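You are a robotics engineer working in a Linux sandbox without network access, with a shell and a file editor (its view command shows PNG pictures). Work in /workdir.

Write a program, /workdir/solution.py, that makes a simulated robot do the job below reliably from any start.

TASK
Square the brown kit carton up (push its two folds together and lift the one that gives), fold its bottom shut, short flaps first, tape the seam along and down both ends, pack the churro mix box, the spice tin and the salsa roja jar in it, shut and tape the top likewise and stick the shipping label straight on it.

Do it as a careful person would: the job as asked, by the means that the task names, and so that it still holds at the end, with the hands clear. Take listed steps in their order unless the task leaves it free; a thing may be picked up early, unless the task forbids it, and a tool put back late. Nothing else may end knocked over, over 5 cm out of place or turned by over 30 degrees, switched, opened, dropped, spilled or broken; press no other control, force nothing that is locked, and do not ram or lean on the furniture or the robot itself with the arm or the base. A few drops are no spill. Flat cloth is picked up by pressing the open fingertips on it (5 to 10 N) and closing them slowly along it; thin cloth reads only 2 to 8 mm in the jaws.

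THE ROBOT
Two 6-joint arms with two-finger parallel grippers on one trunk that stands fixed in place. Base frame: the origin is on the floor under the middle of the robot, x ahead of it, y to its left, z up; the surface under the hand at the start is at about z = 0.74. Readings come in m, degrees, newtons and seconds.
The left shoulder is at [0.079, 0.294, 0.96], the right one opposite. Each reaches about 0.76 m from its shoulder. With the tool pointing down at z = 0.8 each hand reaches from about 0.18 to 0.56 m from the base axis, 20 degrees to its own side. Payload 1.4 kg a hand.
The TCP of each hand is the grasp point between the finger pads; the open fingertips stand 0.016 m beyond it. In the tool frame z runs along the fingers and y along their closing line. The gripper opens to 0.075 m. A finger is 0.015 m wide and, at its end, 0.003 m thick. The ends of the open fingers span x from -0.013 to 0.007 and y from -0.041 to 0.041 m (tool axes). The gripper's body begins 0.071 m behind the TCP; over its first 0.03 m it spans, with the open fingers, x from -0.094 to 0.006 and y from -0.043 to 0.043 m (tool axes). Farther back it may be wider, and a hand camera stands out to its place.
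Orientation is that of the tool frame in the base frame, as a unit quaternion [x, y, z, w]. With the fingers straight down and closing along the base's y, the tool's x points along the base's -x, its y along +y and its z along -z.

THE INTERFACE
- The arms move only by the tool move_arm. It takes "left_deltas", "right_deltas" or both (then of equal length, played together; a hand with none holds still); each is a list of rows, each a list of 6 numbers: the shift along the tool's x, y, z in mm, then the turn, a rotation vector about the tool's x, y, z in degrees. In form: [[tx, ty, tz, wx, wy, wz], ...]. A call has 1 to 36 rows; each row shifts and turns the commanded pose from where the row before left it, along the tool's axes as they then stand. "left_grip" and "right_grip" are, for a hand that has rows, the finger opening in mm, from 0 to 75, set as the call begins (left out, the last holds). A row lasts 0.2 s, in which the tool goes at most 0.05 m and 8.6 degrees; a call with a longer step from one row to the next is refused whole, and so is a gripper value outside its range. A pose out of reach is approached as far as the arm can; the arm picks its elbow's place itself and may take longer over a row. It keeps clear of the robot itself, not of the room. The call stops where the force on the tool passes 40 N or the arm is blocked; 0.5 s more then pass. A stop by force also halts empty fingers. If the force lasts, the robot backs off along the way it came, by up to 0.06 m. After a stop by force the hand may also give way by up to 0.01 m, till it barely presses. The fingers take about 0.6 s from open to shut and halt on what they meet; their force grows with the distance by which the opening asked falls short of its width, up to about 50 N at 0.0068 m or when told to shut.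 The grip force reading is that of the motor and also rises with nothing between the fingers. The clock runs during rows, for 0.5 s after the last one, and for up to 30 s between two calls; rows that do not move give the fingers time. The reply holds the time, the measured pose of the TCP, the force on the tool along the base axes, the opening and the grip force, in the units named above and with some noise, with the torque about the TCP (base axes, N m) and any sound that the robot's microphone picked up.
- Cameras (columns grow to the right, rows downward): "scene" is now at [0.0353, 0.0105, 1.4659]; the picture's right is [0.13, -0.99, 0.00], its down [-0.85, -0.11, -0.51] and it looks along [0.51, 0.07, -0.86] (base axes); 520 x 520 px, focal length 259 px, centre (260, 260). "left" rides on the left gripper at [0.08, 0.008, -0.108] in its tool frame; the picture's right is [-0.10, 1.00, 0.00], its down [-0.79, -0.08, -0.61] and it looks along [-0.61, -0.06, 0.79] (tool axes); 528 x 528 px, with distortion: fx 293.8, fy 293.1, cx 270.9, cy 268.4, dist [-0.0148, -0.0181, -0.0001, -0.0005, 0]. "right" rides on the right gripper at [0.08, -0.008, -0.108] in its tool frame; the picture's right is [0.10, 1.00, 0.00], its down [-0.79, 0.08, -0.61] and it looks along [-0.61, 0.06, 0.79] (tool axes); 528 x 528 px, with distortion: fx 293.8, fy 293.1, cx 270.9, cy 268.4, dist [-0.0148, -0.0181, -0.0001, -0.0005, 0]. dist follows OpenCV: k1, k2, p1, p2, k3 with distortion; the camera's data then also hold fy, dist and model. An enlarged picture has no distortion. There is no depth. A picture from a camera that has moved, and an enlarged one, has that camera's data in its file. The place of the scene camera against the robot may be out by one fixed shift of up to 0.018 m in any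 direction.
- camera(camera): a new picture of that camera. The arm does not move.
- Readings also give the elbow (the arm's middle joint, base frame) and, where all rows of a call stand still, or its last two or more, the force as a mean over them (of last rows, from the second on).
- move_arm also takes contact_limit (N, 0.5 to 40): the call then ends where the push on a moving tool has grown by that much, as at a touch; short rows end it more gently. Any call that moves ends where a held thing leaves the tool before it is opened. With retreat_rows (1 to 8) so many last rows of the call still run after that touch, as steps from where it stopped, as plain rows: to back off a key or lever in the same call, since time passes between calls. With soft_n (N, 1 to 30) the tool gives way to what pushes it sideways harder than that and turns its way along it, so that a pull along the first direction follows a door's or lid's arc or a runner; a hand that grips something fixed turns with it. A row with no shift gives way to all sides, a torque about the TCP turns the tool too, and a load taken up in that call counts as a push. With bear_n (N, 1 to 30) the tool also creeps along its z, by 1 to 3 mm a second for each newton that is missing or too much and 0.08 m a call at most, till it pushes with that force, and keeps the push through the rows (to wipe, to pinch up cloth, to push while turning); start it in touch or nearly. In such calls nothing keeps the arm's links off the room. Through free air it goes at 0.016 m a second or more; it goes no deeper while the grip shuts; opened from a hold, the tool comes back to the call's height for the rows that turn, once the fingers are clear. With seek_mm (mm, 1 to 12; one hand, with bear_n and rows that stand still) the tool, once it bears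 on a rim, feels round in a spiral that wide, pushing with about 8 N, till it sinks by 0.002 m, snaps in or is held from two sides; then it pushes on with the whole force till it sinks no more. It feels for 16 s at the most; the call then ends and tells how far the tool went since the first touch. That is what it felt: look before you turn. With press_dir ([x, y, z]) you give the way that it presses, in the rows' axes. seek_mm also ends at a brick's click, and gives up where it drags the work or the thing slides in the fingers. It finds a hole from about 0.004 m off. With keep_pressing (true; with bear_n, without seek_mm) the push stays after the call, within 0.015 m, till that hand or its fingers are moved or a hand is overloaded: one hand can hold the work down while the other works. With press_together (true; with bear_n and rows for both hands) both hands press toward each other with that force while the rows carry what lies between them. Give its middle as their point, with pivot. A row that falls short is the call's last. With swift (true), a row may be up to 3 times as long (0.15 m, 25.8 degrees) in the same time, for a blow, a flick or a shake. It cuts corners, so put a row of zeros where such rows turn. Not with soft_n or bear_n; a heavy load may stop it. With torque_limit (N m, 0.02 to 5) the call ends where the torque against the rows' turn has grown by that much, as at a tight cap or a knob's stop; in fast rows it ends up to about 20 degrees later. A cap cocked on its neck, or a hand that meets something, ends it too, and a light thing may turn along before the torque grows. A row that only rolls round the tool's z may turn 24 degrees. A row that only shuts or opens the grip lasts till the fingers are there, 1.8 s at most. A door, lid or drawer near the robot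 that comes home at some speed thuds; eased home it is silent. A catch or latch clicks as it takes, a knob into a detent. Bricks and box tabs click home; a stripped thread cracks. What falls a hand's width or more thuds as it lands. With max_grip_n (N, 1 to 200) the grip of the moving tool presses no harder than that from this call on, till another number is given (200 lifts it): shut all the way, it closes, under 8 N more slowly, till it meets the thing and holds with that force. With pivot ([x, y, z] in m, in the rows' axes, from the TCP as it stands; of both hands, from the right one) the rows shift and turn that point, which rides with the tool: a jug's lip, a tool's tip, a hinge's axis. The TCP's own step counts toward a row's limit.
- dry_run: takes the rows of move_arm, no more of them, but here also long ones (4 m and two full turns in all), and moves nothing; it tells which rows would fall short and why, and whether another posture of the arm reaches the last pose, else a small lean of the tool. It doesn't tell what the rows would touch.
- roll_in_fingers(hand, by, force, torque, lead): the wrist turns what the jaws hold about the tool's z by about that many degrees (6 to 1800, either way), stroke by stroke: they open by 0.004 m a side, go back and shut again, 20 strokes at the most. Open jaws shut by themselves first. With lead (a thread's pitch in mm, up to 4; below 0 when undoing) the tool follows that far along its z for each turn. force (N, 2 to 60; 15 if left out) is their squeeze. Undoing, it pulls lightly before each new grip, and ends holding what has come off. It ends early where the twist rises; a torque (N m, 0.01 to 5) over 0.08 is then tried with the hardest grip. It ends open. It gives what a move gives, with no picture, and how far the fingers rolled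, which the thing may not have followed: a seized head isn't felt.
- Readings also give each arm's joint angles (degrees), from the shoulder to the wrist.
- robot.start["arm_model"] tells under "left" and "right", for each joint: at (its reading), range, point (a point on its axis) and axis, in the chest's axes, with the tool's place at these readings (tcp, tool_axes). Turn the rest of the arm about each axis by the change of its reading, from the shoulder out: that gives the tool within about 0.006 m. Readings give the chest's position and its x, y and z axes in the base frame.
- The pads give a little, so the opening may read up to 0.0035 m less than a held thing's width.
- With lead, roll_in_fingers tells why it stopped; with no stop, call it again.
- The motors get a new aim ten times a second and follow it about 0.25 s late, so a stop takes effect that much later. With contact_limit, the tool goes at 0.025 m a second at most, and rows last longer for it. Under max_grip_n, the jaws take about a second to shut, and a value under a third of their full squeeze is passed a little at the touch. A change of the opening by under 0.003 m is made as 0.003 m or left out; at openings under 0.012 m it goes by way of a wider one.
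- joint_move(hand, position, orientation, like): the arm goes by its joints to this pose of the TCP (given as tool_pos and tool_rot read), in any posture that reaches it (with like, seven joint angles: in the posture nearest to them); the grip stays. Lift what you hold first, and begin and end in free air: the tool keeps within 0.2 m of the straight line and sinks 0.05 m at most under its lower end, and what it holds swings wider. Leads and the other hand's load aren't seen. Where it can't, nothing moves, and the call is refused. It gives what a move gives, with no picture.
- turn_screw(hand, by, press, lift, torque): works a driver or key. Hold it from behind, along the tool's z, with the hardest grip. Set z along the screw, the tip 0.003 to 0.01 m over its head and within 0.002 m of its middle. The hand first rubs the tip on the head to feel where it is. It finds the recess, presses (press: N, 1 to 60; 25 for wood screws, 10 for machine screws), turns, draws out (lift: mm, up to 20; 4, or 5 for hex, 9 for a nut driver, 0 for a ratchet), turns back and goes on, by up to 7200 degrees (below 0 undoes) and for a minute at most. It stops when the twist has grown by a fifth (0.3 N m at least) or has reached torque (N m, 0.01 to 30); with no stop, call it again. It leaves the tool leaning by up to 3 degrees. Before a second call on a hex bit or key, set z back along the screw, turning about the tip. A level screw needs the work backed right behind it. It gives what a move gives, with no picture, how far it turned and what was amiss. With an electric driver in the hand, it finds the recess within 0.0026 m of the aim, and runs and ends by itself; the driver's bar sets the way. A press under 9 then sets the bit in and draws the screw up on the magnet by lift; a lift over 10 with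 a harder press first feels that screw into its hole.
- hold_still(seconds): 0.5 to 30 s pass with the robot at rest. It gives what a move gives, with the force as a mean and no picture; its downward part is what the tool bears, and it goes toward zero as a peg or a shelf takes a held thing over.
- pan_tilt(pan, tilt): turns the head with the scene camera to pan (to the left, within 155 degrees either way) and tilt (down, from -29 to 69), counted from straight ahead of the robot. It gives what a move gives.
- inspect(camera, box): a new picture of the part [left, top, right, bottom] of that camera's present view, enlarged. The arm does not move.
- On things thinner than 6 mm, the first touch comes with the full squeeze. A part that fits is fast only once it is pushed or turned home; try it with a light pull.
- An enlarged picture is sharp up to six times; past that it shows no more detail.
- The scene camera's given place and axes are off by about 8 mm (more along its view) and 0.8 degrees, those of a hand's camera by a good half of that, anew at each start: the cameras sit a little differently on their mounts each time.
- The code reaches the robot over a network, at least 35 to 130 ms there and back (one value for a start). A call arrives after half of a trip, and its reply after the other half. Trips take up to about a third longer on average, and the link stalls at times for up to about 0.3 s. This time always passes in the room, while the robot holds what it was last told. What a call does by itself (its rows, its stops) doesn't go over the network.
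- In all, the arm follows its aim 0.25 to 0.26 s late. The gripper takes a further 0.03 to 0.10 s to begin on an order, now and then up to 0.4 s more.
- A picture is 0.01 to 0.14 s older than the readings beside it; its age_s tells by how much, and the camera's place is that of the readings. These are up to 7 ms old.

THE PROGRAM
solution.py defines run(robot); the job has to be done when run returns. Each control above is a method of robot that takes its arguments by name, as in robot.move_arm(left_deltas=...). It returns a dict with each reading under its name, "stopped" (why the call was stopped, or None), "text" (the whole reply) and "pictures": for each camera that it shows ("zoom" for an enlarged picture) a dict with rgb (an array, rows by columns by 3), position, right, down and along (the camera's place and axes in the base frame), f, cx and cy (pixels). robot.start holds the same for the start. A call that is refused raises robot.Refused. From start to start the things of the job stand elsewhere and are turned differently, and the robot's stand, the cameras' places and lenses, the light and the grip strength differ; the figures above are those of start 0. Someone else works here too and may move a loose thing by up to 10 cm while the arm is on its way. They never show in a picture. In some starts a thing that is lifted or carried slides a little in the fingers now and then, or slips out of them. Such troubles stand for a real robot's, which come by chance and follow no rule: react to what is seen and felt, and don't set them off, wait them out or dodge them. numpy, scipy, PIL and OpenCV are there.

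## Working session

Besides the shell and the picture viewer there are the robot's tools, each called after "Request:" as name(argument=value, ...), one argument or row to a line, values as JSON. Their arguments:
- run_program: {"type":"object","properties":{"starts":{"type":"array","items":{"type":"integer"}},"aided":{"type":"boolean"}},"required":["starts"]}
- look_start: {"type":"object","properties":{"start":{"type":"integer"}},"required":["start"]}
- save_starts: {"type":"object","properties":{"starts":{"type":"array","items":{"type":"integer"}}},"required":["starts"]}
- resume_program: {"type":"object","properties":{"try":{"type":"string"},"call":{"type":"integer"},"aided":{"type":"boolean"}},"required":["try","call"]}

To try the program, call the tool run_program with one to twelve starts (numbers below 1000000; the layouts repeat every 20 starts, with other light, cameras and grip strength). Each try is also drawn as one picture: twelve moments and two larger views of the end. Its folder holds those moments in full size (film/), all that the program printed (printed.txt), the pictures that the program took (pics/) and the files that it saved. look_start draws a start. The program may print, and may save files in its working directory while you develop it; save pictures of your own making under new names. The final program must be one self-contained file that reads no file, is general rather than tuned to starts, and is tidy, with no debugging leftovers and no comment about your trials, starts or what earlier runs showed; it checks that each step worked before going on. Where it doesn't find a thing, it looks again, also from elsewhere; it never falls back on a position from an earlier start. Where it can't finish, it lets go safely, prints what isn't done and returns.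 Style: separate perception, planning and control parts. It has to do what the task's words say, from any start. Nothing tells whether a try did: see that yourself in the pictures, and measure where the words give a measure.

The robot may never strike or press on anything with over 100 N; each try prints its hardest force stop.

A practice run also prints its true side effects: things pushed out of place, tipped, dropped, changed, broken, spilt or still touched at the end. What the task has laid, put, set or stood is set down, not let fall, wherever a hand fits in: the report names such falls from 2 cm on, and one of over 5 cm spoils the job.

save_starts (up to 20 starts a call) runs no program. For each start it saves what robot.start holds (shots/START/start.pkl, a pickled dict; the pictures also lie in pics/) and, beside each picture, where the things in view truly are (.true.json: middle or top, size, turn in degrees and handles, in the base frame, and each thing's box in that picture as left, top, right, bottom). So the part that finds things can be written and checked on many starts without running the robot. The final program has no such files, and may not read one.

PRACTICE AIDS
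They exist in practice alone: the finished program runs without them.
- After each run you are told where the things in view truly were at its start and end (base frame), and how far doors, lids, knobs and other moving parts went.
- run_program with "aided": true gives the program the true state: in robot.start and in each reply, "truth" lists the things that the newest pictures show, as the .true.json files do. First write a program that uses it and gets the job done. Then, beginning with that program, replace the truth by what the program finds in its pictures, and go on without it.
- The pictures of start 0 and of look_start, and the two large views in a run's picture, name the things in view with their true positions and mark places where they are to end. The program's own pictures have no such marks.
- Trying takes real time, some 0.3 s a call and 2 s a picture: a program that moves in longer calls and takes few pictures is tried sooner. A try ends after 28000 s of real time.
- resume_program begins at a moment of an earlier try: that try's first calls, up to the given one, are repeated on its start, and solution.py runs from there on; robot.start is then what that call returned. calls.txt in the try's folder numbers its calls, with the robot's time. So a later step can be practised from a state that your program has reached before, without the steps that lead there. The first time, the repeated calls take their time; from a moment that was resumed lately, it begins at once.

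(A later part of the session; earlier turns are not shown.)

```bash
cd /workdir; cat src/60_rig.py src/75_roller.py
```

```text
# ======================================================================================
# Control: the robot, moved in true (calibrated) poses
# ======================================================================================

ROW_TIME, ROW_SHIFT, ROW_TURN, ROWS_A_CALL = .2, .048, 8.2, 36


class Stopped(Failure):
    """The robot ended a move early."""


class Load:
    """What a hand carries: its name, its pose in the tool frame, its weight and where that acts."""

    def __init__(self, name, T, weight=0., middle=(0, 0, 0)):
        self.name, self.T, self.weight, self.middle = name, T, weight, apply(T, middle)


class Rig:
    def __init__(self, robot, room):
        self.robot, self.room, self.calibration = robot, room, Calibration()
        self.reply, self.read_poses, self.readings, self.widths = {}, {}, {}, {}
        self.read(robot.start)
        self.commanded = dict(self.read_poses)
        self.aims = {hand: Aim(self.tool(hand)) for hand in HANDS}
        self.shares = dict.fromkeys(HANDS, 1.)  # of the aims' forces
        self.openings = dict(self.widths)
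        self.loads = {hand: None for hand in HANDS}
        self.routes = {hand: [] for hand in HANDS}
        self.scene = robot.start["pictures"]["scene"]

    def read(self, reply):
        self.reply = reply
        for hand in HANDS:
            self.read_poses[hand] = pose(reply[hand + "_tool_pos"], Rotation.from_quat(reply[hand + "_tool_rot"]).as_matrix())
            self.readings[hand] = np.delete(reply[hand + "_joint angles"], 2)
            exact = inverse(hand, self.read_poses[hand])[0]
            if np.abs(exact - self.readings[hand]).max() < .5:
                self.readings[hand] = exact
            self.widths[hand] = reply[hand + "_gripper_width"]

    def angles(self, hand):
        return self.readings[hand] + self.calibration.offsets[hand]

    def tool(self, hand):
        return forward(hand, self.angles(hand))

    def balls(self, hand, width=None):
        load = self.loads[hand]
        carried = thing_balls(load.name, load.T) if load else NO_BALLS
        return np.vstack([hand_balls(self.widths[hand] if width is None else width), carried])

    def body(self, hand):
        return arm_balls(hand, self.angles(hand), self.balls(hand))

    def recalibrate(self, calibration):
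        self.calibration = calibration
        self.aims = {hand: Aim(self.tool(hand)) for hand in HANDS}

    def command_for(self, hand, q, aim=None, share=1.):
        """The pose to command so that the arm comes to rest at the true angles q, with a share of the aim's force."""
        ahead = q - self.calibration.offsets[hand]
        if self.loads[hand]:
            ahead = ahead + give(hand, q, self.loads[hand].middle, self.loads[hand].weight * Z)
        if aim is not None and aim.force.any():
            ahead = ahead + share * straining(hand, q, aim.at, aim.force)[0]
        return forward(hand, np.clip(ahead, LIMITS[:, 0] + .5, LIMITS[:, 1] - .5))

    def rows(self, hand, poses):
        steps = [inv(a) @ b for a, b in zip([self.commanded[hand], *poses], poses)]
        return [np.r_[1000 * step[:3, 3], rotation_vector(step[:3, :3])].tolist() for step in steps]

    def send(self, commands, openings=None, **options):
        """Plays equally long lists of commanded poses, one per row."""
        for first in range(0, max(len(poses) for poses in commands.values()), ROWS_A_CALL):
            call = dict(options)
            for hand, poses in commands.items():
                poses = poses[first:first + ROWS_A_CALL]
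                call[hand + "_deltas"], self.commanded[hand] = self.rows(hand, poses), poses[-1]
                if first == 0 and hand in (openings or {}):
                    self.openings[hand] = openings[hand]
                    call[hand + "_grip"] = 1000 * float(openings[hand])
            self.read(self.robot.move_arm(**call))
            stop = self.reply["stopped"]
            if stop:
                self.commanded = dict(self.read_poses)
                self.aims = {hand: Aim(self.tool(hand)) for hand in HANDS}
                raise Stopped(stop)

    def crowded(self, commands, openings):
        """Whether the robot would cut the rows short because the poses commanded for its arms meet."""
        bodies = [arm_balls(hand, inverse(hand, np.array(commands.get(hand, [self.commanded[hand]])))[0],
                            hand_balls(max(self.widths[hand], openings.get(hand, 0)))) for hand in HANDS]
        if apart(*bodies).min() > .007:
            return False
        rows = {hand + "_deltas": self.rows(hand, poses[::-1 - len(poses) // 12][::-1]) for hand, poses in commands.items()}
        return "other arm" in self.robot.dry_run(**rows)["text"]

    def along(self, paths, share, speed, turning):
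        """The commands, row by row, that take the hands through their aims with a share of the forces."""
        commands = {hand: [] for hand in paths}
        last, aims = dict(self.commanded), dict(self.aims)

        def command(hand, aim):
            return self.command_for(hand, reaching(hand, aim.T), aim, share)

        for k in range(max(len(path) for path in paths.values())):
            goals = {hand: path[min(k, len(path) - 1)] for hand, path in paths.items()}
            ends = {hand: command(hand, aim) for hand, aim in goals.items()}
            spans = np.array([gap(last[hand], ends[hand]) for hand in paths]).max(0)
            count = max(1, int(np.ceil((spans / [speed, turning]).max() / ROW_TIME - .1)))
            for hand in paths:
                drift = inv(command(hand, aims[hand])) @ last[hand]
                for t in np.arange(1, count + 1) / count:
                    commands[hand].append(command(hand, aims[hand].toward(goals[hand], t)) @ between(drift, np.eye(4), t))
            last.update(ends)
            aims.update(goals)
        return commands

    def stroke(self, paths, speed=.12, turning=35, openings=None, wait=0., **options):
        """Takes the hands through their lists of aims or poses, in step and in straight lines."""
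        paths = {hand: [a if isinstance(a, Aim) else Aim(a) for a in path] for hand, path in paths.items()}
        pressing = {hand: [aim] for hand, aim in self.aims.items() if aim.force.any()}
        for share in (1, .88, .76, .64, .5, 1):
            commands = self.along(paths if share == 1 else {**pressing, **paths}, share, speed, turning)
            if not self.crowded(commands, openings or {}):
                break
        self.aims.update({hand: path[-1] for hand, path in paths.items()})
        self.shares.update(dict.fromkeys(commands, share))
        rest = round(wait / ROW_TIME)
        self.send(self.paced({hand: poses + poses[-1:] * rest for hand, poses in commands.items()}), openings, **options)

    def paced(self, commands, factor=1):
        """Splits the rows that are too long."""
        result = {hand: [] for hand in commands}
        last = dict(self.commanded)
        for poses in zip(*commands.values()):
            spans = np.array([gap(last[hand], T) for hand, T in zip(commands, poses)]).max(0)
            count = int((spans / [ROW_SHIFT, ROW_TURN]).max() / factor) + 1
            for hand, T in zip(commands, poses):
                result[hand] += [between(last[hand], T, (k + 1) / count) for k in range(count)]
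                last[hand] = T
        return result

    def grip(self, openings, wait=.4, **options):
        self.send({hand: [self.commanded[hand]] * max(1, round(wait / ROW_TIME)) for hand in openings}, openings, **options)

    def pause(self, seconds):
        while seconds > .4:
            self.read(self.robot.hold_still(seconds=min(seconds, 30.)))
            seconds -= 30

    def travel(self, goals, openings=None):
        """Brings the hands to their poses through free air, together where they can."""
        changes = {hand: width for hand, width in (openings or {}).items() if abs(width - self.openings[hand]) > .001}
        if changes:
            self.grip(changes, .2, max_grip_n=200)
        solids = self.room.without()
        balls = {hand: self.balls(hand, changes.get(hand)) for hand in HANDS}
        targets = {hand: reaching(hand, T) for hand, T in goals.items()}
        for order in itertools.permutations(goals):
            at, routes = {hand: self.angles(hand) for hand in HANDS}, {}
            try:
                for hand in order:
                    other = arm_balls(OTHER[hand], at[OTHER[hand]], balls[OTHER[hand]])
                    routes[hand] = find_route(hand, at[hand], targets[hand], balls[hand], solids, other, self.routes[hand])
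                    at[hand] = targets[hand]
                break
            except Failure:
                if order[-1] == next(iter(goals)):
                    raise
        self.routes.update(routes)
        pace = 1 if any(self.loads[hand] for hand in goals) else 2
        rows = {hand: self.timed(hand, route, pace) for hand, route in routes.items()}
        if len(rows) == 2:
            first, second = order
            for delay in range(len(rows[first]) + 1):
                timing = {first: rows[first], second: rows[second][:1] * delay + rows[second]}
                count = max(len(q) for q in timing.values())
                timing = {hand: np.array(q + q[-1:] * (count - len(q))) for hand, q in timing.items()}
                if apart(*(arm_balls(hand, timing[hand], balls[hand]) for hand in HANDS)).min() > .03:
                    break
            rows = timing
        commands = {hand: [self.command_for(hand, q) for q in angles[1:]] for hand, angles in rows.items()}
        self.aims.update({hand: Aim(T) for hand, T in goals.items()})
        self.send(self.paced(commands, pace), **({"swift": True} if pace > 1 else {}))
        for hand, T in goals.items():
            if (np.array(gap(self.tool(hand), T)) > np.array([.007, 2.5]) * (2 if self.loads[hand] else 1)).any():
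                self.restate(hand)

    def restate(self, hand):
        """Gives the commanded pose outright; rows only add to it, and the robot loses it at every stop."""
        T = self.commanded[hand]
        with contextlib.suppress(self.robot.Refused):
            self.read(self.robot.joint_move(hand=hand, position=T[:3, 3].tolist(), like=list(self.reply[hand + "_joint angles"]),
                                            orientation=Rotation.from_matrix(T[:3, :3]).as_quat().tolist()))

    @staticmethod
    def timed(hand, route, pace):
        """The joint angles at each row of a route, slower around its corners."""
        rows = [route[0]]
        for a, b in zip(route, route[1:]):
            tools = forward(hand, np.linspace(a, b, 9))
            span = max((np.array(gap(p, q)) / [ROW_SHIFT, ROW_TURN]).max() for p, q in zip(tools, tools[1:])) * 8.3
            steps = np.ones(int(span / pace) + 1 + (pace > 1))
            steps[[0, -1]] = 1 / pace
            rows += [a + (b - a) * t for t in np.cumsum(steps) / steps.sum()]
        return rows

    def settle(self, *hands, within=.002):
        """Moves hands that stand in free air by what they still lack to their aims."""
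        commands = {}
        for hand in hands:
            lack = self.aims[hand].T @ inv(self.tool(hand))
            distance, angle = gap(self.aims[hand].T, self.tool(hand))
            if distance > within or angle > 1.5:
                commands[hand] = [lack @ self.commanded[hand]]
        if commands:
            self.send(self.paced(commands))

    def holds(self, hand):
        """Whether the jaws are still as far apart as their load keeps them."""
        load = self.loads[hand]
        return load is not None and (load.name == LABEL or abs(self.widths[hand] - gripped_width(load.name)) < .007)

    def idle(self, hand):
        return self.loads[hand] is None and not self.aims[hand].force.any()

    def lag(self, hand):
        """From where the aimed point of the tool is to where it should be."""
        aim = self.aims[hand]
        return apply(aim.T, aim.at) - apply(self.tool(hand), aim.at)

    def exerted(self, hand):
        """The force that the aimed point of the tool exerts, judged by the yielding of the joints."""
        aim, q = self.aims[hand], self.angles(hand)
        share = self.shares[hand] * straining(hand, q, aim.at, aim.force)[1]
        return share * aim.force + np.linalg.solve(compliance(hand, q, aim.at), self.lag(hand))

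    def lift_off(self, hand, height=.04):
        """Ends a downward press where the hand has come to be, so that it drags nothing along."""
        here = shifted(self.aims[hand].T, -self.lag(hand) * [1, 1, 0])
        self.stroke({hand: [here, shifted(here, height * Z)]}, speed=.15)

    def heard(self, sound):
        return any(sound in line.partition("heard:")[2] for line in self.reply["text"].splitlines())

    def force_for(self, hand, shift):
        """The force that takes the aimed point of the tool most of this way against a steady resistance."""
        return np.linalg.solve(compliance(hand, self.angles(hand), self.aims[hand].at) + .001 * np.eye(3), shift)

    def face_table(self):
        """Turns the head, where the scene camera rides on it, to the middle of the table."""
        if "head pan, tilt" in self.robot.start:
            self.read(self.robot.pan_tilt(pan=-15, tilt=57))
            self.scene = self.robot.camera(camera="scene")["pictures"]["scene"]

    def view(self, camera, around=None, bare=()):
        """A new view; the scene camera's is enlarged to the given points. What a bare hand holds is not masked."""
        if around is None:
            picture = self.robot.camera(camera=camera)["pictures"][camera]
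        else:
            whole = View("scene", self.scene, picture_pose(self.scene) @ self.calibration.errors["scene"])
            uv, size = whole.project(around), np.array(whole.rgb.shape[1::-1])
            low, high = np.clip(uv.min(0), 0, size - 60), np.clip(uv.max(0), 60, size)
            picture = self.robot.inspect(camera="scene", box=[int(c) for c in (*low, *high)])["pictures"]["zoom"]
        view = View(camera, picture, picture_pose(picture))
        view.readings = dict(self.readings)
        view.mount = view.T if camera == "scene" else inv(self.read_poses[camera]) @ view.T
        view.T = self.calibration.camera_pose(view)
        for hand in HANDS:
            view.hide(*(arm_balls(hand, self.angles(hand), hand_balls(self.widths[hand])) if hand in bare else self.body(hand)))
        if camera == "scene" and np.linalg.norm(view.T[:2, 3]) > .2:
            view.hide(np.linspace([0, 0, .6], [0, 0, 1.45], 30), np.full(30, .035))
            view.hide(np.array([[.03, y, 1.47] for y in (-.05, 0, .05)]), np.full(3, .06))
        return view


# ======================================================================================
# Control: the tape gun's roller
# ======================================================================================

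FEELING = 2.5  # a touch too light for tape to stick


class Roller:
    """Guides the roller along the tape's way.

    Sight and touch tell how far it is off its reckoned place: by one shift in the room and one that turns with the gun.
    """

    def __init__(self, rig, carton):
        self.rig, self.carton = rig, carton
        self.errors, self.doubt = np.zeros(6), np.diag([.007, .007, .007, .009, .006, .004]) ** 2
        self.aside, self.drag, self.left_lag = 0., 0., None
        self.follow()

    def gun(self):
        return self.rig.tool(RIGHT) @ self.rig.loads[RIGHT].T

    def error(self, gun):
        return self.errors[:3] + gun[:3, :3] @ self.errors[3:]

    def learn(self, direction, value, noise):
        """Takes in the error that was measured along a direction, and tells by how much that was a surprise."""
        row = np.r_[direction, direction @ self.gun()[:3, :3]]
        gain, surprise = self.doubt @ row / (row @ self.doubt @ row + noise ** 2), value - row @ self.errors
        self.errors, self.doubt = self.errors + gain * surprise, self.doubt - np.outer(gain, row @ self.doubt)
        return surprise

    def follow(self):
        """While the left hand holds the carton, it feels how that sways or slides."""
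        lag = None if self.rig.idle(LEFT) else self.rig.lag(LEFT) * [1, 1, 0]
        if lag is not None and self.left_lag is not None:
            self.carton = self.carton.but(place=self.carton.place + self.left_lag - lag)
        self.left_lag = lag

    def sight(self):
        """Measures the gun with the scene camera, unless its hub is hidden."""
        view = self.rig.view("scene", apply(self.gun(), HUB) + .06 * CORNERS, bare=[RIGHT])
        values, directions, fit = find_hub(view, self.gun())
        if fit > SURE:
            for direction, value in zip(directions, values):
                self.learn(direction, value, .005)

    def aim(self, along, elevation, off=0., force=0., drag=0.):
        gun, push = on_seam(self.carton, along, elevation, off)
        held = self.rig.loads[RIGHT].T
        return Aim(shifted(gun, self.aside * gun[:3, 2] - self.error(gun)) @ inv(held),
                   force * push + drag * np.cross(push, gun[:3, 2]), apply(held, ROLLER))

    def come(self, along, elevation):
        self.rig.travel({RIGHT: self.aim(along, elevation, .035).T})
        self.sight()
        self.glide((along, elevation, .01))

    def glide(self, *steps):
        """Takes the roller through places (along, elevation, off) without pressing."""
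        self.rig.stroke({RIGHT: [self.aim(*step) for step in steps]})
        self.follow()

    def bear(self, along, elevation, force=LAYING, rolling=False):
        """Presses at a place, or rolls to it; tells how much deeper than expected the roller went."""
        rig = self.rig
        rig.stroke({RIGHT: [self.aim(along, elevation, 0, force, rolling * self.drag)]}, speed=.1)
        self.follow()
        gun, push = on_seam(self.carton, along, elevation)
        error = (apply(gun, ROLLER) - apply(self.gun(), ROLLER)) @ push
        if rolling and error - self.error(gun) @ push < -.015:
            raise Failure("the roller has run off the carton")
        self.doubt[:3, :3] += .003 ** 2 * np.outer(push, push)
        self.drag = rolling * np.clip(rig.exerted(RIGHT) @ np.cross(push, gun[:3, 2]), -1.5, 2.5)
        return -self.learn(push, error, .001)

    def land(self, along, elevation):
        """Feels for the carton, then comes down on it from close by, since a press from afar makes the roller swerve."""
        for _ in range(4):
            deeper = self.bear(along, elevation, FEELING)
            self.glide((along, elevation, .002))
            if deeper < .008:
                return self.bear(along, elevation)
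        raise Failure("the roller does not meet the carton")

    def roll(self, places, taped):
        """Rolls from the first place through the others. Where no tape is heard to run on bare card, it tries again to either side."""
        for start, end in zip(places, places[1:]):
            for swerve in (0, .013, -.026, None):
                self.bear(*end, LAYING + .5 * bool(swerve), rolling=True)
                if taped or self.rig.heard("rip"):
                    break
                if swerve is None:
                    raise Failure("the tape does not take")
                self.glide((*end, .01))
                self.aside += swerve
                self.glide((*start, .01))
                self.land(*start)
```

```bash
cd /workdir; cat src/70_bench.py src/90_run.py
```

```text
# ======================================================================================
# Control: keeping track of the things on the table, and carrying them
# ======================================================================================

SURE, LIKELY = .4, .3  # the least fits at which a thing counts as seen
NEAR, FAR = (.02, .02, 8), (.12, .12, 30)


def planned(plan, score, what):
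    if score <= -9:
        raise Failure(f"no way to {what}")
    return plan


class Bench:
    def __init__(self, robot):
        self.room = Room()
        self.rig = Rig(robot, self.room)
        self.table = None
        self.carton = None
        self.poses, self.homes = {}, {}
        self.packed = {}  # poses in the carton
        self.lost = set()

    def rest(self, *hands):
        goals = {hand: rest_pose(hand) for hand in hands if gap(self.rig.tool(hand), rest_pose(hand))[0] > .04}
        if goals:
            self.rig.travel(goals)

    def idle_hands(self):
        return [hand for hand in HANDS if self.rig.idle(hand)]

    def overview(self):
        return [self.rig.view("scene", CORNERS * [.3, .24, .04] + [.5, y, TABLE + .04]) for y in (.25, -.17, -.6)]

    def survey(self):
        """Finds all things and calibrates the arms and cameras on them."""
        rig, room = self.rig, self.room
        room.solids["unknown"] = UNKNOWN
        rig.face_table()
        rig.travel({hand: rest_pose(hand) for hand in HANDS}, dict.fromkeys(HANDS, OPEN))
        views = self.overview()
        self.table, (carton, fit) = find_table(views), find_flat_carton(views)
        if fit < .15:
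            raise Failure("the flat carton is not to be seen")
        carton = carton.place
        found = {name: find_thing(views, name, whereabouts(name, carton, self.table)) for name in SHAPES}
        looks = [look_poses(hand, apply(planar(*carton, TABLE), [.075 - .11 * SIDE[hand], 0, 0]), room.without(), 5)
                 for hand in HANDS]
        for poses in zip(*looks):
            rig.travel(dict(zip(HANDS, poses)))
            views += [rig.view(hand) for hand in HANDS]
        calibration, carton, places, share = calibrate(views, carton, {n: p for n, (p, q) in found.items() if q > SURE})
        if share < .6:
            raise Failure("the cameras do not agree on the things' places")
        rig.recalibrate(calibration)
        self.table = find_table(views[:3])
        room.solids[LEAFLET] = leaflet_solids(find_leaflet(views[:3], carton)[0])
        self.note_carton(Carton(carton, corner=FLAT))
        self.poses = {}
        for name, place in places.items():
            self.confirm(name, views, resting(name, *place))
        for name in sorted(set(SHAPES) - set(self.poses)):
            self.find(name, whereabouts(name, carton, self.table), views)
        room.solids["feeder"] = [solid(self.poses[LABEL], FEEDER_SIZE, FEEDER_MIDDLE)]
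        del room.solids["unknown"]

    def note(self, name, T):
        self.poses[name], self.room.solids[name] = T, thing_solids(name, T)
        self.lost.discard(name)

    def note_carton(self, carton):
        self.carton, self.room.solids["carton"] = carton, sheets(carton.faces())

    def look_from(self, hand, target):
        rig = self.rig
        rig.travel({hand: look_poses(hand, target, self.room.without(), 1, rig.body(OTHER[hand]))[0]}, {hand: OPEN})
        return rig.view(hand)

    def sight_carton(self, *guesses, hand=None):
        """The best fit of the carton in a new view, near the guesses or else far around them; the first is favoured."""
        middle = self.carton.T[:3, 3]
        views = [self.look_from(hand, middle) if hand else self.rig.view("scene", middle + CORNERS * [.2, .25, .1])]
        fits = [fit_carton(views, guess, NEAR) for guess in guesses]
        if max(fit for _, fit in fits) < .5:
            fits += [fit_carton(views, guess, FAR) for guess in guesses]
        carton, fit = fits[np.argmax([fit + .04 * (k % len(guesses) == 0) for k, (_, fit) in enumerate(fits)])]
        skews = (-7, 7) if fit < .5 and carton.loose and carton.corner > 70 else ()
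        return max([(carton, fit)] + [fit_carton(views, carton.but(corner=carton.corner + skew), NEAR) for skew in skews],
                   key=lambda found: found[1])

    def see_carton(self, *other_guesses):
        """Measures the carton; if need be with the idle hands out of the way, and then with their cameras."""
        found = self.sight_carton(self.carton, *other_guesses)
        for hand in [None] * bool(self.idle_hands()) + self.idle_hands()[::-1]:
            if found[1] < SURE:
                self.rest(*set(self.idle_hands()) - {hand})
                found = max(found, self.sight_carton(self.carton, *other_guesses, hand=hand), key=lambda found: found[1])
        if found[1] > LIKELY:
            self.note_carton(found[0])
        return found[1] > LIKELY

    def expect_carton(self):
        """Makes sure that the carton has stayed in its place while the hands came to it."""
        carton, fit = self.sight_carton(self.carton)
        if fit > SURE and carton.off(self.carton.place) > .016:
            self.note_carton(carton)
            raise Failure("the carton is not where it was")

    def confirm(self, name, views, T):
        """Whether the views show the thing about at this pose; if so, its true pose is noted."""
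        place, fit = fit_thing(views, name, place_of(T), (.012, .012, 8))
        if fit > SURE:
            self.note(name, resting(name, *place))
        return fit > SURE

    def find(self, name, where=None, views=()):
        """Looks for a thing with the scene camera, then with the idle hands from above."""
        where = where or on_table(self.table)
        others = [apply(T, ROLL * (other == GUN)) for other, T in self.poses.items()
                  if other != name and other in self.room.solids]

        def allowed(x, y):
            return np.all([where(x, y)] + [np.hypot(x - p[0], y - p[1]) > .035 for p in others], 0)

        if not views:
            self.rest(*self.idle_hands())
        views = list(views) or self.overview()
        lookouts = [(hand, np.array([self.table[0] + depth, SIDE[hand] * y, TABLE]))
                    for hand in sorted(self.idle_hands(), reverse=name == GUN)
                    for depth, y in ((.15, .15), (.25, .05), (.15, .35 if hand == LEFT else .5))]
        for hand, target in [(None, None)] + lookouts:
            if hand:
                self.rest(*set(self.idle_hands()) - {hand})
                views.append(self.look_from(hand, target))
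            place, fit = max((find_thing(some, name, allowed) for some in (views, views[-1:])), key=lambda found: found[1])
            if fit > SURE:
                return self.note(name, resting(name, *place))
        raise Failure(f"the {name} is not to be seen")

    def take(self, hand, name, grasp):
        """Picks a thing up; false, after a new look for it, if it is not where it was or is missed."""
        rig, believed = self.rig, self.poses[name]
        rig.travel({hand: backed(believed @ grasp, APPROACH)}, {hand: OPEN})
        if not self.confirm(name, [rig.view(hand)], believed):
            self.find(name)
            moved = place_of(self.poses[name]) - place_of(believed)
            moved[2] = wrap(moved[2], {GUN: 360, JAR: 1}.get(name, 180))
            if np.linalg.norm(moved[:2]) > .015 or abs(moved[2]) > 10:
                return False
            self.note(name, resting(name, *(place_of(believed) + moved)))
            rig.travel({hand: backed(self.poses[name] @ grasp, APPROACH)}, {hand: OPEN})
        at = self.poses[name] @ grasp
        rig.stroke({hand: [backed(at, .045), at]}, wait=.2)
        if gap(rig.tool(hand), at)[0] < .012:
            rig.grip({hand: 0}, max_grip_n=SQUEEZES[name])
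            if abs(rig.widths[hand] - gripped_width(name)) < .006:
                del self.room.solids[name]
                self.homes.setdefault(name, self.poses[name])
                rig.loads[hand] = Load(name, inv(rig.tool(hand)) @ self.poses[name], WEIGHTS[name], ROLL * (name == GUN))
                rig.stroke({hand: [shifted(at, (.05 if name == GUN else .02) * Z)]})
                return True
        rig.grip({hand: OPEN}, max_grip_n=200)
        rig.stroke({hand: [backed(at, APPROACH)]})
        self.find(name)
        return False

    def put(self, hand, goal):
        """Sets what the hand holds down at the goal and backs away."""
        rig, load = self.rig, self.rig.loads[hand]
        at = goal @ inv(load.T)
        rig.travel({hand: shifted(at, (.04 if load.name == GUN else .02) * Z)})
        rig.stroke({hand: [shifted(at, -.002 * Z)]}, speed=.08)
        if not rig.holds(hand):
            raise Failure(f"the {load.name} has slipped out of the fingers")
        rig.loads[hand] = None
        rig.stroke({hand: [at]})
        rig.grip({hand: OPEN}, max_grip_n=200)
        self.note(load.name, resting(load.name, *place_of(rig.tool(hand) @ load.T)))
        rig.stroke({hand: [backed(at, APPROACH)]}, speed=.2)
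        if not self.confirm(load.name, [rig.view(hand)], self.poses[load.name]):
            self.find(load.name)

    def carry(self, name, choose, hands=HANDS):
        """Carries a thing to the best of the goals; choose() gives these and their costs."""
        for _ in range(3):
            hand, grasp, goal = plan_transfer(name, self.poses[name], *choose(), self.room.without(name), hands)
            self.rest(*set(self.idle_hands()) - {hand})
            if self.take(hand, name, grasp):
                return self.put(hand, goal)
        raise Failure(f"the {name} could not be picked up")

    def back_off(self):
        """Draws the hands back from whatever they touch, each the way that gains it most room."""
        rig, solids = self.rig, self.room.without()
        for hand in HANDS:
            if rig.loads[hand] and not rig.holds(hand):
                self.lost.add(rig.loads[hand].name)
                rig.loads[hand] = None
            if not rig.loads[hand] and rig.openings[hand] < rig.widths[hand] - .0015:
                rig.grip({hand: min(rig.widths[hand] + .015, OPEN)}, max_grip_n=200)
        rig.stroke({hand: [rig.tool(hand)] for hand in HANDS})
        for _ in range(3):
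            paths = {}
            for hand in HANDS:
                T = rig.tool(hand)
                ways = unit([Z, -T[:3, 2], Z - T[:3, 2], Z - T[:3, 2] + SIDE[hand] * Y - X])
                margin, room = ease(hand, np.array([T] + [shifted(T, .045 * way) for way in ways]), rig.balls(hand), solids)
                if room[0] < .025 and (margin[1:] > 0).any():
                    paths[hand] = [shifted(T, .045 * ways[room[1:].argmax()])]
            if paths:
                rig.stroke(paths, speed=.08)

    def let_go(self):
        """Frees the hands, sets down what they hold and takes them to their rests."""
        self.back_off()
        for hand in HANDS:
            load = self.rig.loads[hand]
            if load and load.name != LABEL:
                self.put(hand, self.poses[load.name])
        self.rest(*HANDS)


def run(robot):
    job = Job(robot)
    steps = job.steps()
    try:
        while steps:
            job.attempt(*steps[0][1:])
            steps.pop(0)
    except (Failure, robot.Refused) as failure:
        print(f"Stopped because {failure}. Not done:", "; ".join(step[0] for step in steps))
    for ending in (job.let_go, job.return_gun, job.let_go):
        try:
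            ending()
        except (Failure, robot.Refused) as failure:
            print(f"Could not tidy up: {failure}")
```

```bash
cd /workdir; sed -n 1,330p src/80_job.py
```

```text
# ======================================================================================
# Control: the steps of the job
# ======================================================================================

def in_step(steps):
    """From a list of aims for both hands to a list for each hand."""
    return {hand: [step[hand] for step in steps] for hand in HANDS}


def leaning_into(T, push, slack):
    """A fingertip that pushes sideways stays behind its reading by the slack of the wrist."""
    return shifted(T, slack * push * [1, 1, 0])


def effort(goals, start, turning=1 / 300):
    """A cost for carrying a thing from its start to each goal."""
    turns = wrap(np.degrees(np.arctan2(goals[:, 1, 0], goals[:, 0, 0])) - azimuth(start[:3, 0]))
    return 2 * np.linalg.norm(goals[:, :3, 3] - start[:3, 3], axis=1) + turning * np.abs(turns)


class Job(Bench):
    def __init__(self, robot):
        super().__init__(robot)
        self.places = None
        self.creased = False  # whether the upper short flaps stay level
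        self.taped = 0  # how many parts of the tape's way are done
        self.labelled = False

    def fixtures(self):
        return self.room.without("carton", GUN, *GOODS)

    def weight(self):
        return CARTON_WEIGHT + sum(WEIGHTS[name] for name in self.packed)

    # ---- making room ----

    def parking(self, name, swept):
        """Places for one of the goods outside the swept part; best are those that will do until it is packed."""
        start, packing = self.poses[name], Carton(self.places.packing, ON_BOTTOM)
        goals = free_places(name, start[:2, 3], self.table, self.room.without(name, "table"), swept)
        costs = effort(goals, start) - 4 * goals[:, 1, 3] + 2 * (self.places.late.room(name, goals) < .012)
        best = np.argsort(costs)[:400]
        goals, costs = goals[best], costs[best]
        if len(goals):
            solids = self.room.without(name, "carton") + sheets(packing.faces())
            picks = packing_picks(name, goals, *plan_packing_grasps(packing, name, []), solids).max((1, 2))
            costs = costs - np.clip(picks, -.5, 1.2)
        return goals, costs

    def clear(self, swept):
        """Moves the goods out of the swept part of the table, in whichever order works, and the gun if need be."""
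        failure = None
        for name in 2 * sorted(set(GOODS) - set(self.packed), key=lambda name: -self.poses[name][1, 3]):
            if swept.room(name, self.poses[name]) < .004:
                try:
                    plan_transfer(name, self.poses[name], *self.parking(name, swept), self.room.without(name))
                except Failure as error:
                    failure = error
                    continue
                self.carry(name, lambda: self.parking(name, swept))
        if any(swept.room(name, self.poses[name]) < -.012 for name in set(GOODS) - set(self.packed)):
            raise failure or Failure("the goods are in the way")
        if swept.hits(GUN, self.poses[GUN]):
            self.move_gun(swept)

    def handiness(self, poses):
        """The merit of taking the gun with the grasp for taping, at each of these poses."""
        solids = self.room.without(GUN, "carton") + sheets(Carton(self.places.taping, ON_FLAPS).faces())
        return handling(RIGHT, poses, TAPING_GRASP[None], solids)[:, 0]

    def move_gun(self, swept):
        """Lays the gun clear of the swept part, and handy for taping if it can."""
        def choose():
            goals = free_places(GUN, self.poses[GUN][:2, 3], self.table, self.room.without(GUN, "table"), swept, .35)
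            handy, room = self.handiness(goals), self.places.late.room(GUN, goals)
            return goals, effort(goals, self.poses[GUN]) + 1.5 * (handy < .4) - np.clip(handy, -2, .8) / 2 - 15 * np.minimum(room, .02)

        self.carry(GUN, choose, [RIGHT])

    def stage_gun(self):
        for _ in range(2):
            if self.handiness(self.poses[GUN][None])[0] < .15:
                self.move_gun(Swept(cartons=[self.carton, Carton(self.places.taping, ON_FLAPS)]))

    def return_gun(self):
        """Lays the gun where it was taken from, by way of another place if no one grasp suits both."""
        def choose():
            shifts = np.array(list(itertools.product((-.012, 0, .012), (-.012, 0, .012), (-6, 0, 6))))
            goals = [resting(GUN, *(place_of(home) + shift)) for shift in shifts]
            stops = free_places(GUN, home[:2, 3], self.table, self.room.without(GUN, "table"), Swept(), .15)
            return np.array([*goals, *stops]), np.r_[np.abs(shifts) @ [15, 15, .03], 4 + 5 * effort(stops, home)]

        home = self.homes.get(GUN)
        for _ in range(4):
            if home is None or all(gap(self.poses[GUN] @ pose(point), home @ pose(point))[0] < .03 for point in (0 * X, ROLL)):
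                return
            self.carry(GUN, choose, [RIGHT])
        raise Failure("the tape gun is not back in its place")

    # ---- squaring ----

    def slide_flat(self, goal):
        """Draws the flat carton to the goal under the fingertips."""
        rig = self.rig
        strokes, width = planned(*plan_sliding(self.carton, goal, self.table, self.room.without("carton")), "reach the flat carton")
        self.rest(*set(HANDS) - set(strokes))
        rig.travel({hand: shifted(poses[0], .03 * Z) for hand, poses in strokes.items()}, dict.fromkeys(strokes, width))
        self.expect_carton()
        for hand, poses in strokes.items():
            force = 5 * (.4 * unit(poses[-1][:3, 3] - poses[0][:3, 3]) - Z)
            strokes[hand] = [poses[0], Aim(poses[0], -5 * Z), *(Aim(T, force) for T in poses[1:]), poses[-1], shifted(poses[-1], .03 * Z)]
        rig.stroke(strokes, speed=.08)
        self.note_carton(goal)
        self.rest(*strokes)
        self.see_carton()

    def square_up(self):
        """Makes room, brings the flat carton within reach of both hands and squares it."""
        if self.carton.corner > 76:
            return
        if self.places is None or self.carton.corner < 12 and self.carton.off(self.places.flat) > .03 < self.carton.off(self.places.squaring):
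            self.places = Places(self.carton.but(corner=FLAT), self.table, self.fixtures(), self.room.solids[GUN])
        places = self.places
        self.clear(places.early)
        for slides in range(4):
            (styles, score), = plan_squaring([self.carton.place], self.table, self.room.without("carton"))
            near = self.carton.off(places.squaring) < .025 + .01 * slides and abs(self.carton.place[2] - places.squaring[2]) < 4 + 2 * slides
            if score > places.squaring_score - .4 * (1 + slides) and near or self.carton.corner > 12 and score > 0:
                return self.square(styles)
            self.slide_flat(Carton(places.squaring, corner=FLAT))
        raise Failure("the flat carton does not come to its place")

    def break_open(self, styles):
        """Feels for the table beside both folds, pushes the carton against the left fingertip and lifts the right fold."""
        rig, carton = self.rig, self.carton
        floors = dict.fromkeys(HANDS, 0.)

        def on_floor(*steps):
            return in_step([{hand: Aim(shifted(aim.T, floors[hand] * Z), aim.force, aim.at) for hand, aim in step.items()} for step in steps])

        rig.travel({hand: aim.T for hand, aim in skidding(carton, styles, .014, .04).items()}, {LEFT: 0, RIGHT: SKID})
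        self.expect_carton()
        for _ in range(2):
            rig.stroke(on_floor(skidding(carton, styles, .014, 0, 0, 2.5)), speed=.08)
            floors = {hand: np.clip(floors[hand] - rig.lag(hand)[2], -.012, .012) for hand in HANDS}
        along = carton.ground[:3, 0]
        carton = carton.but(place=carton.place - (.014 + rig.lag(LEFT) @ along) * along)
        self.note_carton(carton)
        steps = [skidding(carton, styles, 0, 0, push, 2.5) for push in (0, 5, 8, 13)]
        for step, up, push in zip(steps[2:], (.04, .05), (8, 13)):
            step[RIGHT] = fold_aim(carton, RIGHT, styles[RIGHT], .257, up, (-push, 0))
        rig.stroke(on_floor(*steps), speed=.04)

    def square(self, styles):
        """Raises the right fold and bends the corners past square until they stay so."""
        rig = self.rig
        if self.carton.corner < 12:
            self.break_open(styles)
            carton = self.carton
        else:
            carton = self.carton
            rig.travel({hand: aim.T for hand, aim in raising(carton, styles, carton.corner, 0, .02).items()}, {LEFT: 0, RIGHT: SKID})
            rig.stroke(in_step([raising(carton, styles, carton.corner, 0)]), speed=.06)
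        rig.stroke(in_step([raising(carton, styles, max(corner, carton.corner), push) for corner, push in ((35, 13), (50, 9))]), speed=.06)
        if np.linalg.norm(np.subtract(*(apply(rig.tool(hand), FOLD_TIPS[hand]) for hand in HANDS))) > .35:
            raise Failure("the carton did not open")
        rig.stroke(in_step([raising(carton, styles, *step) for step in ((70, 5), (90, 3), (112, 3), (133, 3.5))]), speed=.08)
        rig.pause(5)
        steps = [raising(carton, styles, corner, 0, .018) for corner in (115, 95, 70)]
        self.note_carton(Carton(carton.place))
        rig.stroke(in_step(steps + [{hand: backed(aim.T, .04) for hand, aim in steps[-1].items()}]), speed=.15)
        self.see_carton(*self.other_states())
        if self.carton.corner <= 76:
            raise Failure("the carton does not stay square")

    # ---- turning ----

    def turn(self, goal, angle):
        """Takes the carton by its ends, rolls it about its length and sets it down at the goal."""
        rig, start = self.rig, self.carton
        poses, lengthwise, width = planned(*plan_turning(start, goal, angle, self.room.without("carton")), "turn the carton")
        squeeze = SQUEEZE + len(self.packed)

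        def aims(k, off=0., push=0., lift=0.):
            return {hand: Aim(shifted(poses[hand][k], -SIDE[hand] * off * lengthwise[k]), SIDE[hand] * push * lengthwise[k] + lift * Z)
                    for hand in HANDS}

        rig.travel({hand: aim.T for hand, aim in aims(0, .025).items()}, {LEFT: width, RIGHT: 0})
        self.expect_carton()
        rig.stroke(in_step([aims(0), aims(0, 0, squeeze)]), speed=.06)
        if abs((rig.lag(LEFT) - rig.lag(RIGHT)) @ lengthwise[0]) > .022:
            raise Failure("the hands did not meet the carton's ends")
        rig.stroke(in_step([aims(k, 0, squeeze, self.weight() / 2) for k in range(1, len(lengthwise) - 1)] + [aims(-1, 0, squeeze)]), speed=.1)
        self.note_carton(goal)
        rig.stroke(in_step([aims(-1), aims(-1, .03)]), speed=.08)
        if not self.see_carton(*[start.but(place=goal.place)] * bool(angle)) or self.carton.stance != goal.stance:
            raise Failure("the carton did not turn")

    def grip_flap(self, hand, T):
        self.rig.stroke({hand: [T]})
        self.rig.grip({hand: 0}, max_grip_n=200)
        if not .0012 < self.rig.widths[hand] < .008:
            raise Failure("the jaws missed a flap")

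    def lead(self, goal, plan, force):
        """Takes the carton by a flap and leads it to the goal, with a force for its weight or friction."""
        rig, start = self.rig, self.carton
        hand, (*poses, entry, exit) = planned(*plan, "take the carton by a flap")
        self.rest(OTHER[hand])
        rig.travel({hand: entry}, {hand: LEADING_GAP})
        self.expect_carton()
        self.grip_flap(hand, poses[0])
        rig.stroke({hand: [*(Aim(T, force) for T in poses[1:-1]), poses[-1]]}, speed=.1)
        self.note_carton(goal)
        rig.grip({hand: LEADING_GAP})
        rig.stroke({hand: [exit]}, speed=.2)
        if not self.see_carton(*[start.but(place=goal.place)] * (start.stance != goal.stance)) or self.carton.stance != goal.stance:
            raise Failure("the carton did not follow the hand")

    def shift(self, place, within=.02):
        """Slides the carton to a place, by a flap or else between both hands."""
        for tries in range(3):
            if self.carton.off(place) > within + .008 * tries:
                goal = self.carton.but(place=place)
                plan = plan_leading(self.carton, goal, self.room.without("carton"))
                if plan[1] > -9 or self.carton.loose and self.carton.short.min() < 80:
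                    self.lead(goal, plan, self.weight() / 2 * unit(goal.T[:3, 3] - self.carton.T[:3, 3]))
                else:
                    self.turn(goal, 0)

    def roll_up(self, handy):
        """Stands the lying carton on its far end, after sliding it to the handy place or near it if need be."""
        solids = self.room.without("carton")

        def score(place):
            goal = self.carton.but(place=place)
            leading = plan_leading(self.carton, goal, solids)[1] + .5 if goal.loose else 1
            return min(self.places.upright(goal, solids)[1], leading, 100 * clearance(surface_points(goal.faces()), .005, solids[1:]))

        if self.places.upright(self.carton, solids)[1] < -.3:
            self.shift(max(handy + np.array([(0, 0, 0), (.02, -.04, -5), (.04, -.08, -5), (.04, 0, 0)]), key=score), .012)
        goal = self.places.upright(self.carton, solids)[0]
        self.lead(goal, plan_standing(self.carton, goal, solids), self.weight() * Z)

    def stand_up(self):
        """Stands the squared carton bottom up."""
        if self.carton.stance == LYING:
            self.square_up()
            self.roll_up(self.places.squaring + DRIFT)

    def turn_over(self):
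        """Stands the carton on its taped bottom, in two quarter turns."""
        lying = Carton(self.places.turning, short=90, long=90)
        if self.carton.stance == ON_FLAPS:
            self.clear(self.places.turning_over_sweep(self.fixtures(), self.room.solids[GUN]))
            if plan_turning(self.carton, lying, -90, self.room.without("carton"))[1] < .1:
                self.shift(lying.place, .012)
            self.turn(lying, -90)
        if self.carton.stance == LYING:
            self.roll_up(lying.place)

    # ---- folding and taping ----

    def fold(self, hand, poses, pushes, backing):
        """Folds a long flap step by step as it gives. The other hand may back the carton, and then feels how far it sways."""
        rig, other, across = self.rig, OTHER[hand], self.carton.lid[:3, 1]
        flap = np.equal(LONG, "back" if hand == LEFT else "front")
        bent = self.carton.long[flap][0]
        k, least = 1 + sum(angle < bent - 5 for angle, _ in PLOUGHING[1:]), 6 if bent < 5 else 2.5
        rig.stroke({hand: poses[:k], **({other: [backing]} if backing else {})})
        origin, sway, force = rig.lag(other), np.zeros(3), (least + .5) * pushes[k]
        for _ in range(len(poses) + 7):
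            paths = {hand: [Aim(shifted(leaning_into(poses[k], pushes[k], .007), sway), force)]}
            if backing:
                paths[other] = [Aim(backing.T, backing.force - np.clip(force @ across, -BACKING, BACKING) * across)]
            self.note_carton(self.carton.but(long=np.maximum(self.carton.long, flap * SPRUNG * PLOUGHING[k][0] / 90)))
            rig.stroke(paths, speed=.1)
            swayed = bool(backing) * (origin - rig.lag(other)) @ across * across
            lag, sway = rig.lag(hand) + swayed - sway, swayed
            if k == len(poses) - 1:
                return sway
            force = force + rig.force_for(hand, lag)
            pushing, aside = np.clip(force @ pushes[k], least, 14), force - force @ pushes[k] * pushes[k]
            k += int(lag @ pushes[k] < .009 and abs(lag @ np.cross(pushes[k], self.carton.lid[:3, 0])) < .012)
            force = pushing * pushes[k] + aside / max(1, np.linalg.norm(aside) / 4)
        self.creased = self.carton.long[0] > 25
        raise Failure("a long flap does not give")

    def crease(self, wall):
        """Bends a short flap in between the jaws; the hand bears down through the carton's middle."""
        rig, carton = self.rig, self.carton
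        hand, (*poses, entry, exit) = planned(*plan_creasing(carton, wall, self.room.without("carton")), "crease a short flap")
        self.rest(OTHER[hand])
        rig.travel({hand: entry}, {hand: LEADING_GAP})
        self.expect_carton()
        self.grip_flap(hand, poses[0])
        bending = [*poses[1:-1], between(*poses[-3:-1], 1.25)]
        self.note_carton(carton.but(short=np.where(np.equal(SHORT, wall), CREASED, carton.short)))
        rig.stroke({hand: [Aim(T, -3.5 * Z, apply(inv(T), carton.lid[:3, 3])) for T in bending]}, speed=.1, wait=2)
        rig.stroke({hand: poses[-1:]})
        rig.grip({hand: LEADING_GAP})
        rig.stroke({hand: [exit]}, speed=.2)
        if not self.see_carton() or abs(self.carton.corner - 90) > 14:
            raise Failure("the carton went askew under a short flap")

    def overbend_short_flaps(self):
        """Bends both short flaps far past level, since they spring back by two fifths."""
        rig = self.rig
        poses, pushes = planned(*plan_overbending(self.carton, self.room.without("carton")), "fold the short flaps")
        rig.travel({hand: poses[hand][0] for hand in HANDS}, dict.fromkeys(HANDS, 0))
        self.expect_carton()
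        rig.stroke({hand: [poses[hand][1], Aim(poses[hand][2], 1.5 * pushes[hand][2])] for hand in HANDS}, speed=.1)
        self.note_carton(self.carton.but(short=60))
        forces = np.full(2, 4.5)
        for k in (3, 4, 5, 6, 6):
            rig.stroke({hand: [Aim(leaning_into(poses[hand][k], pushes[hand][k], .018), force * pushes[hand][k])]
                        for hand, force in zip(HANDS, forces)}, speed=.1)
            forces = np.clip(forces + [rig.force_for(hand, rig.lag(hand)) @ pushes[hand][k] for hand in HANDS], 3, 8)
            forces = np.clip(forces, forces.mean() - .6, forces.mean() + .6)
        bent = all(rig.lag(hand) @ pushes[hand][6] < .014 for hand in HANDS)
        rig.pause(8)
        rig.stroke({hand: [*poses[hand][[5, 4, 3, 2, 1]], shifted(poses[hand][1], .04 * Z)] for hand in HANDS}, speed=.15)
        if not bent:
            raise Failure("the short flaps do not give")
        self.note_carton(self.carton.but(short=90))
        self.see_carton()

    def fold_short_flaps(self):
```

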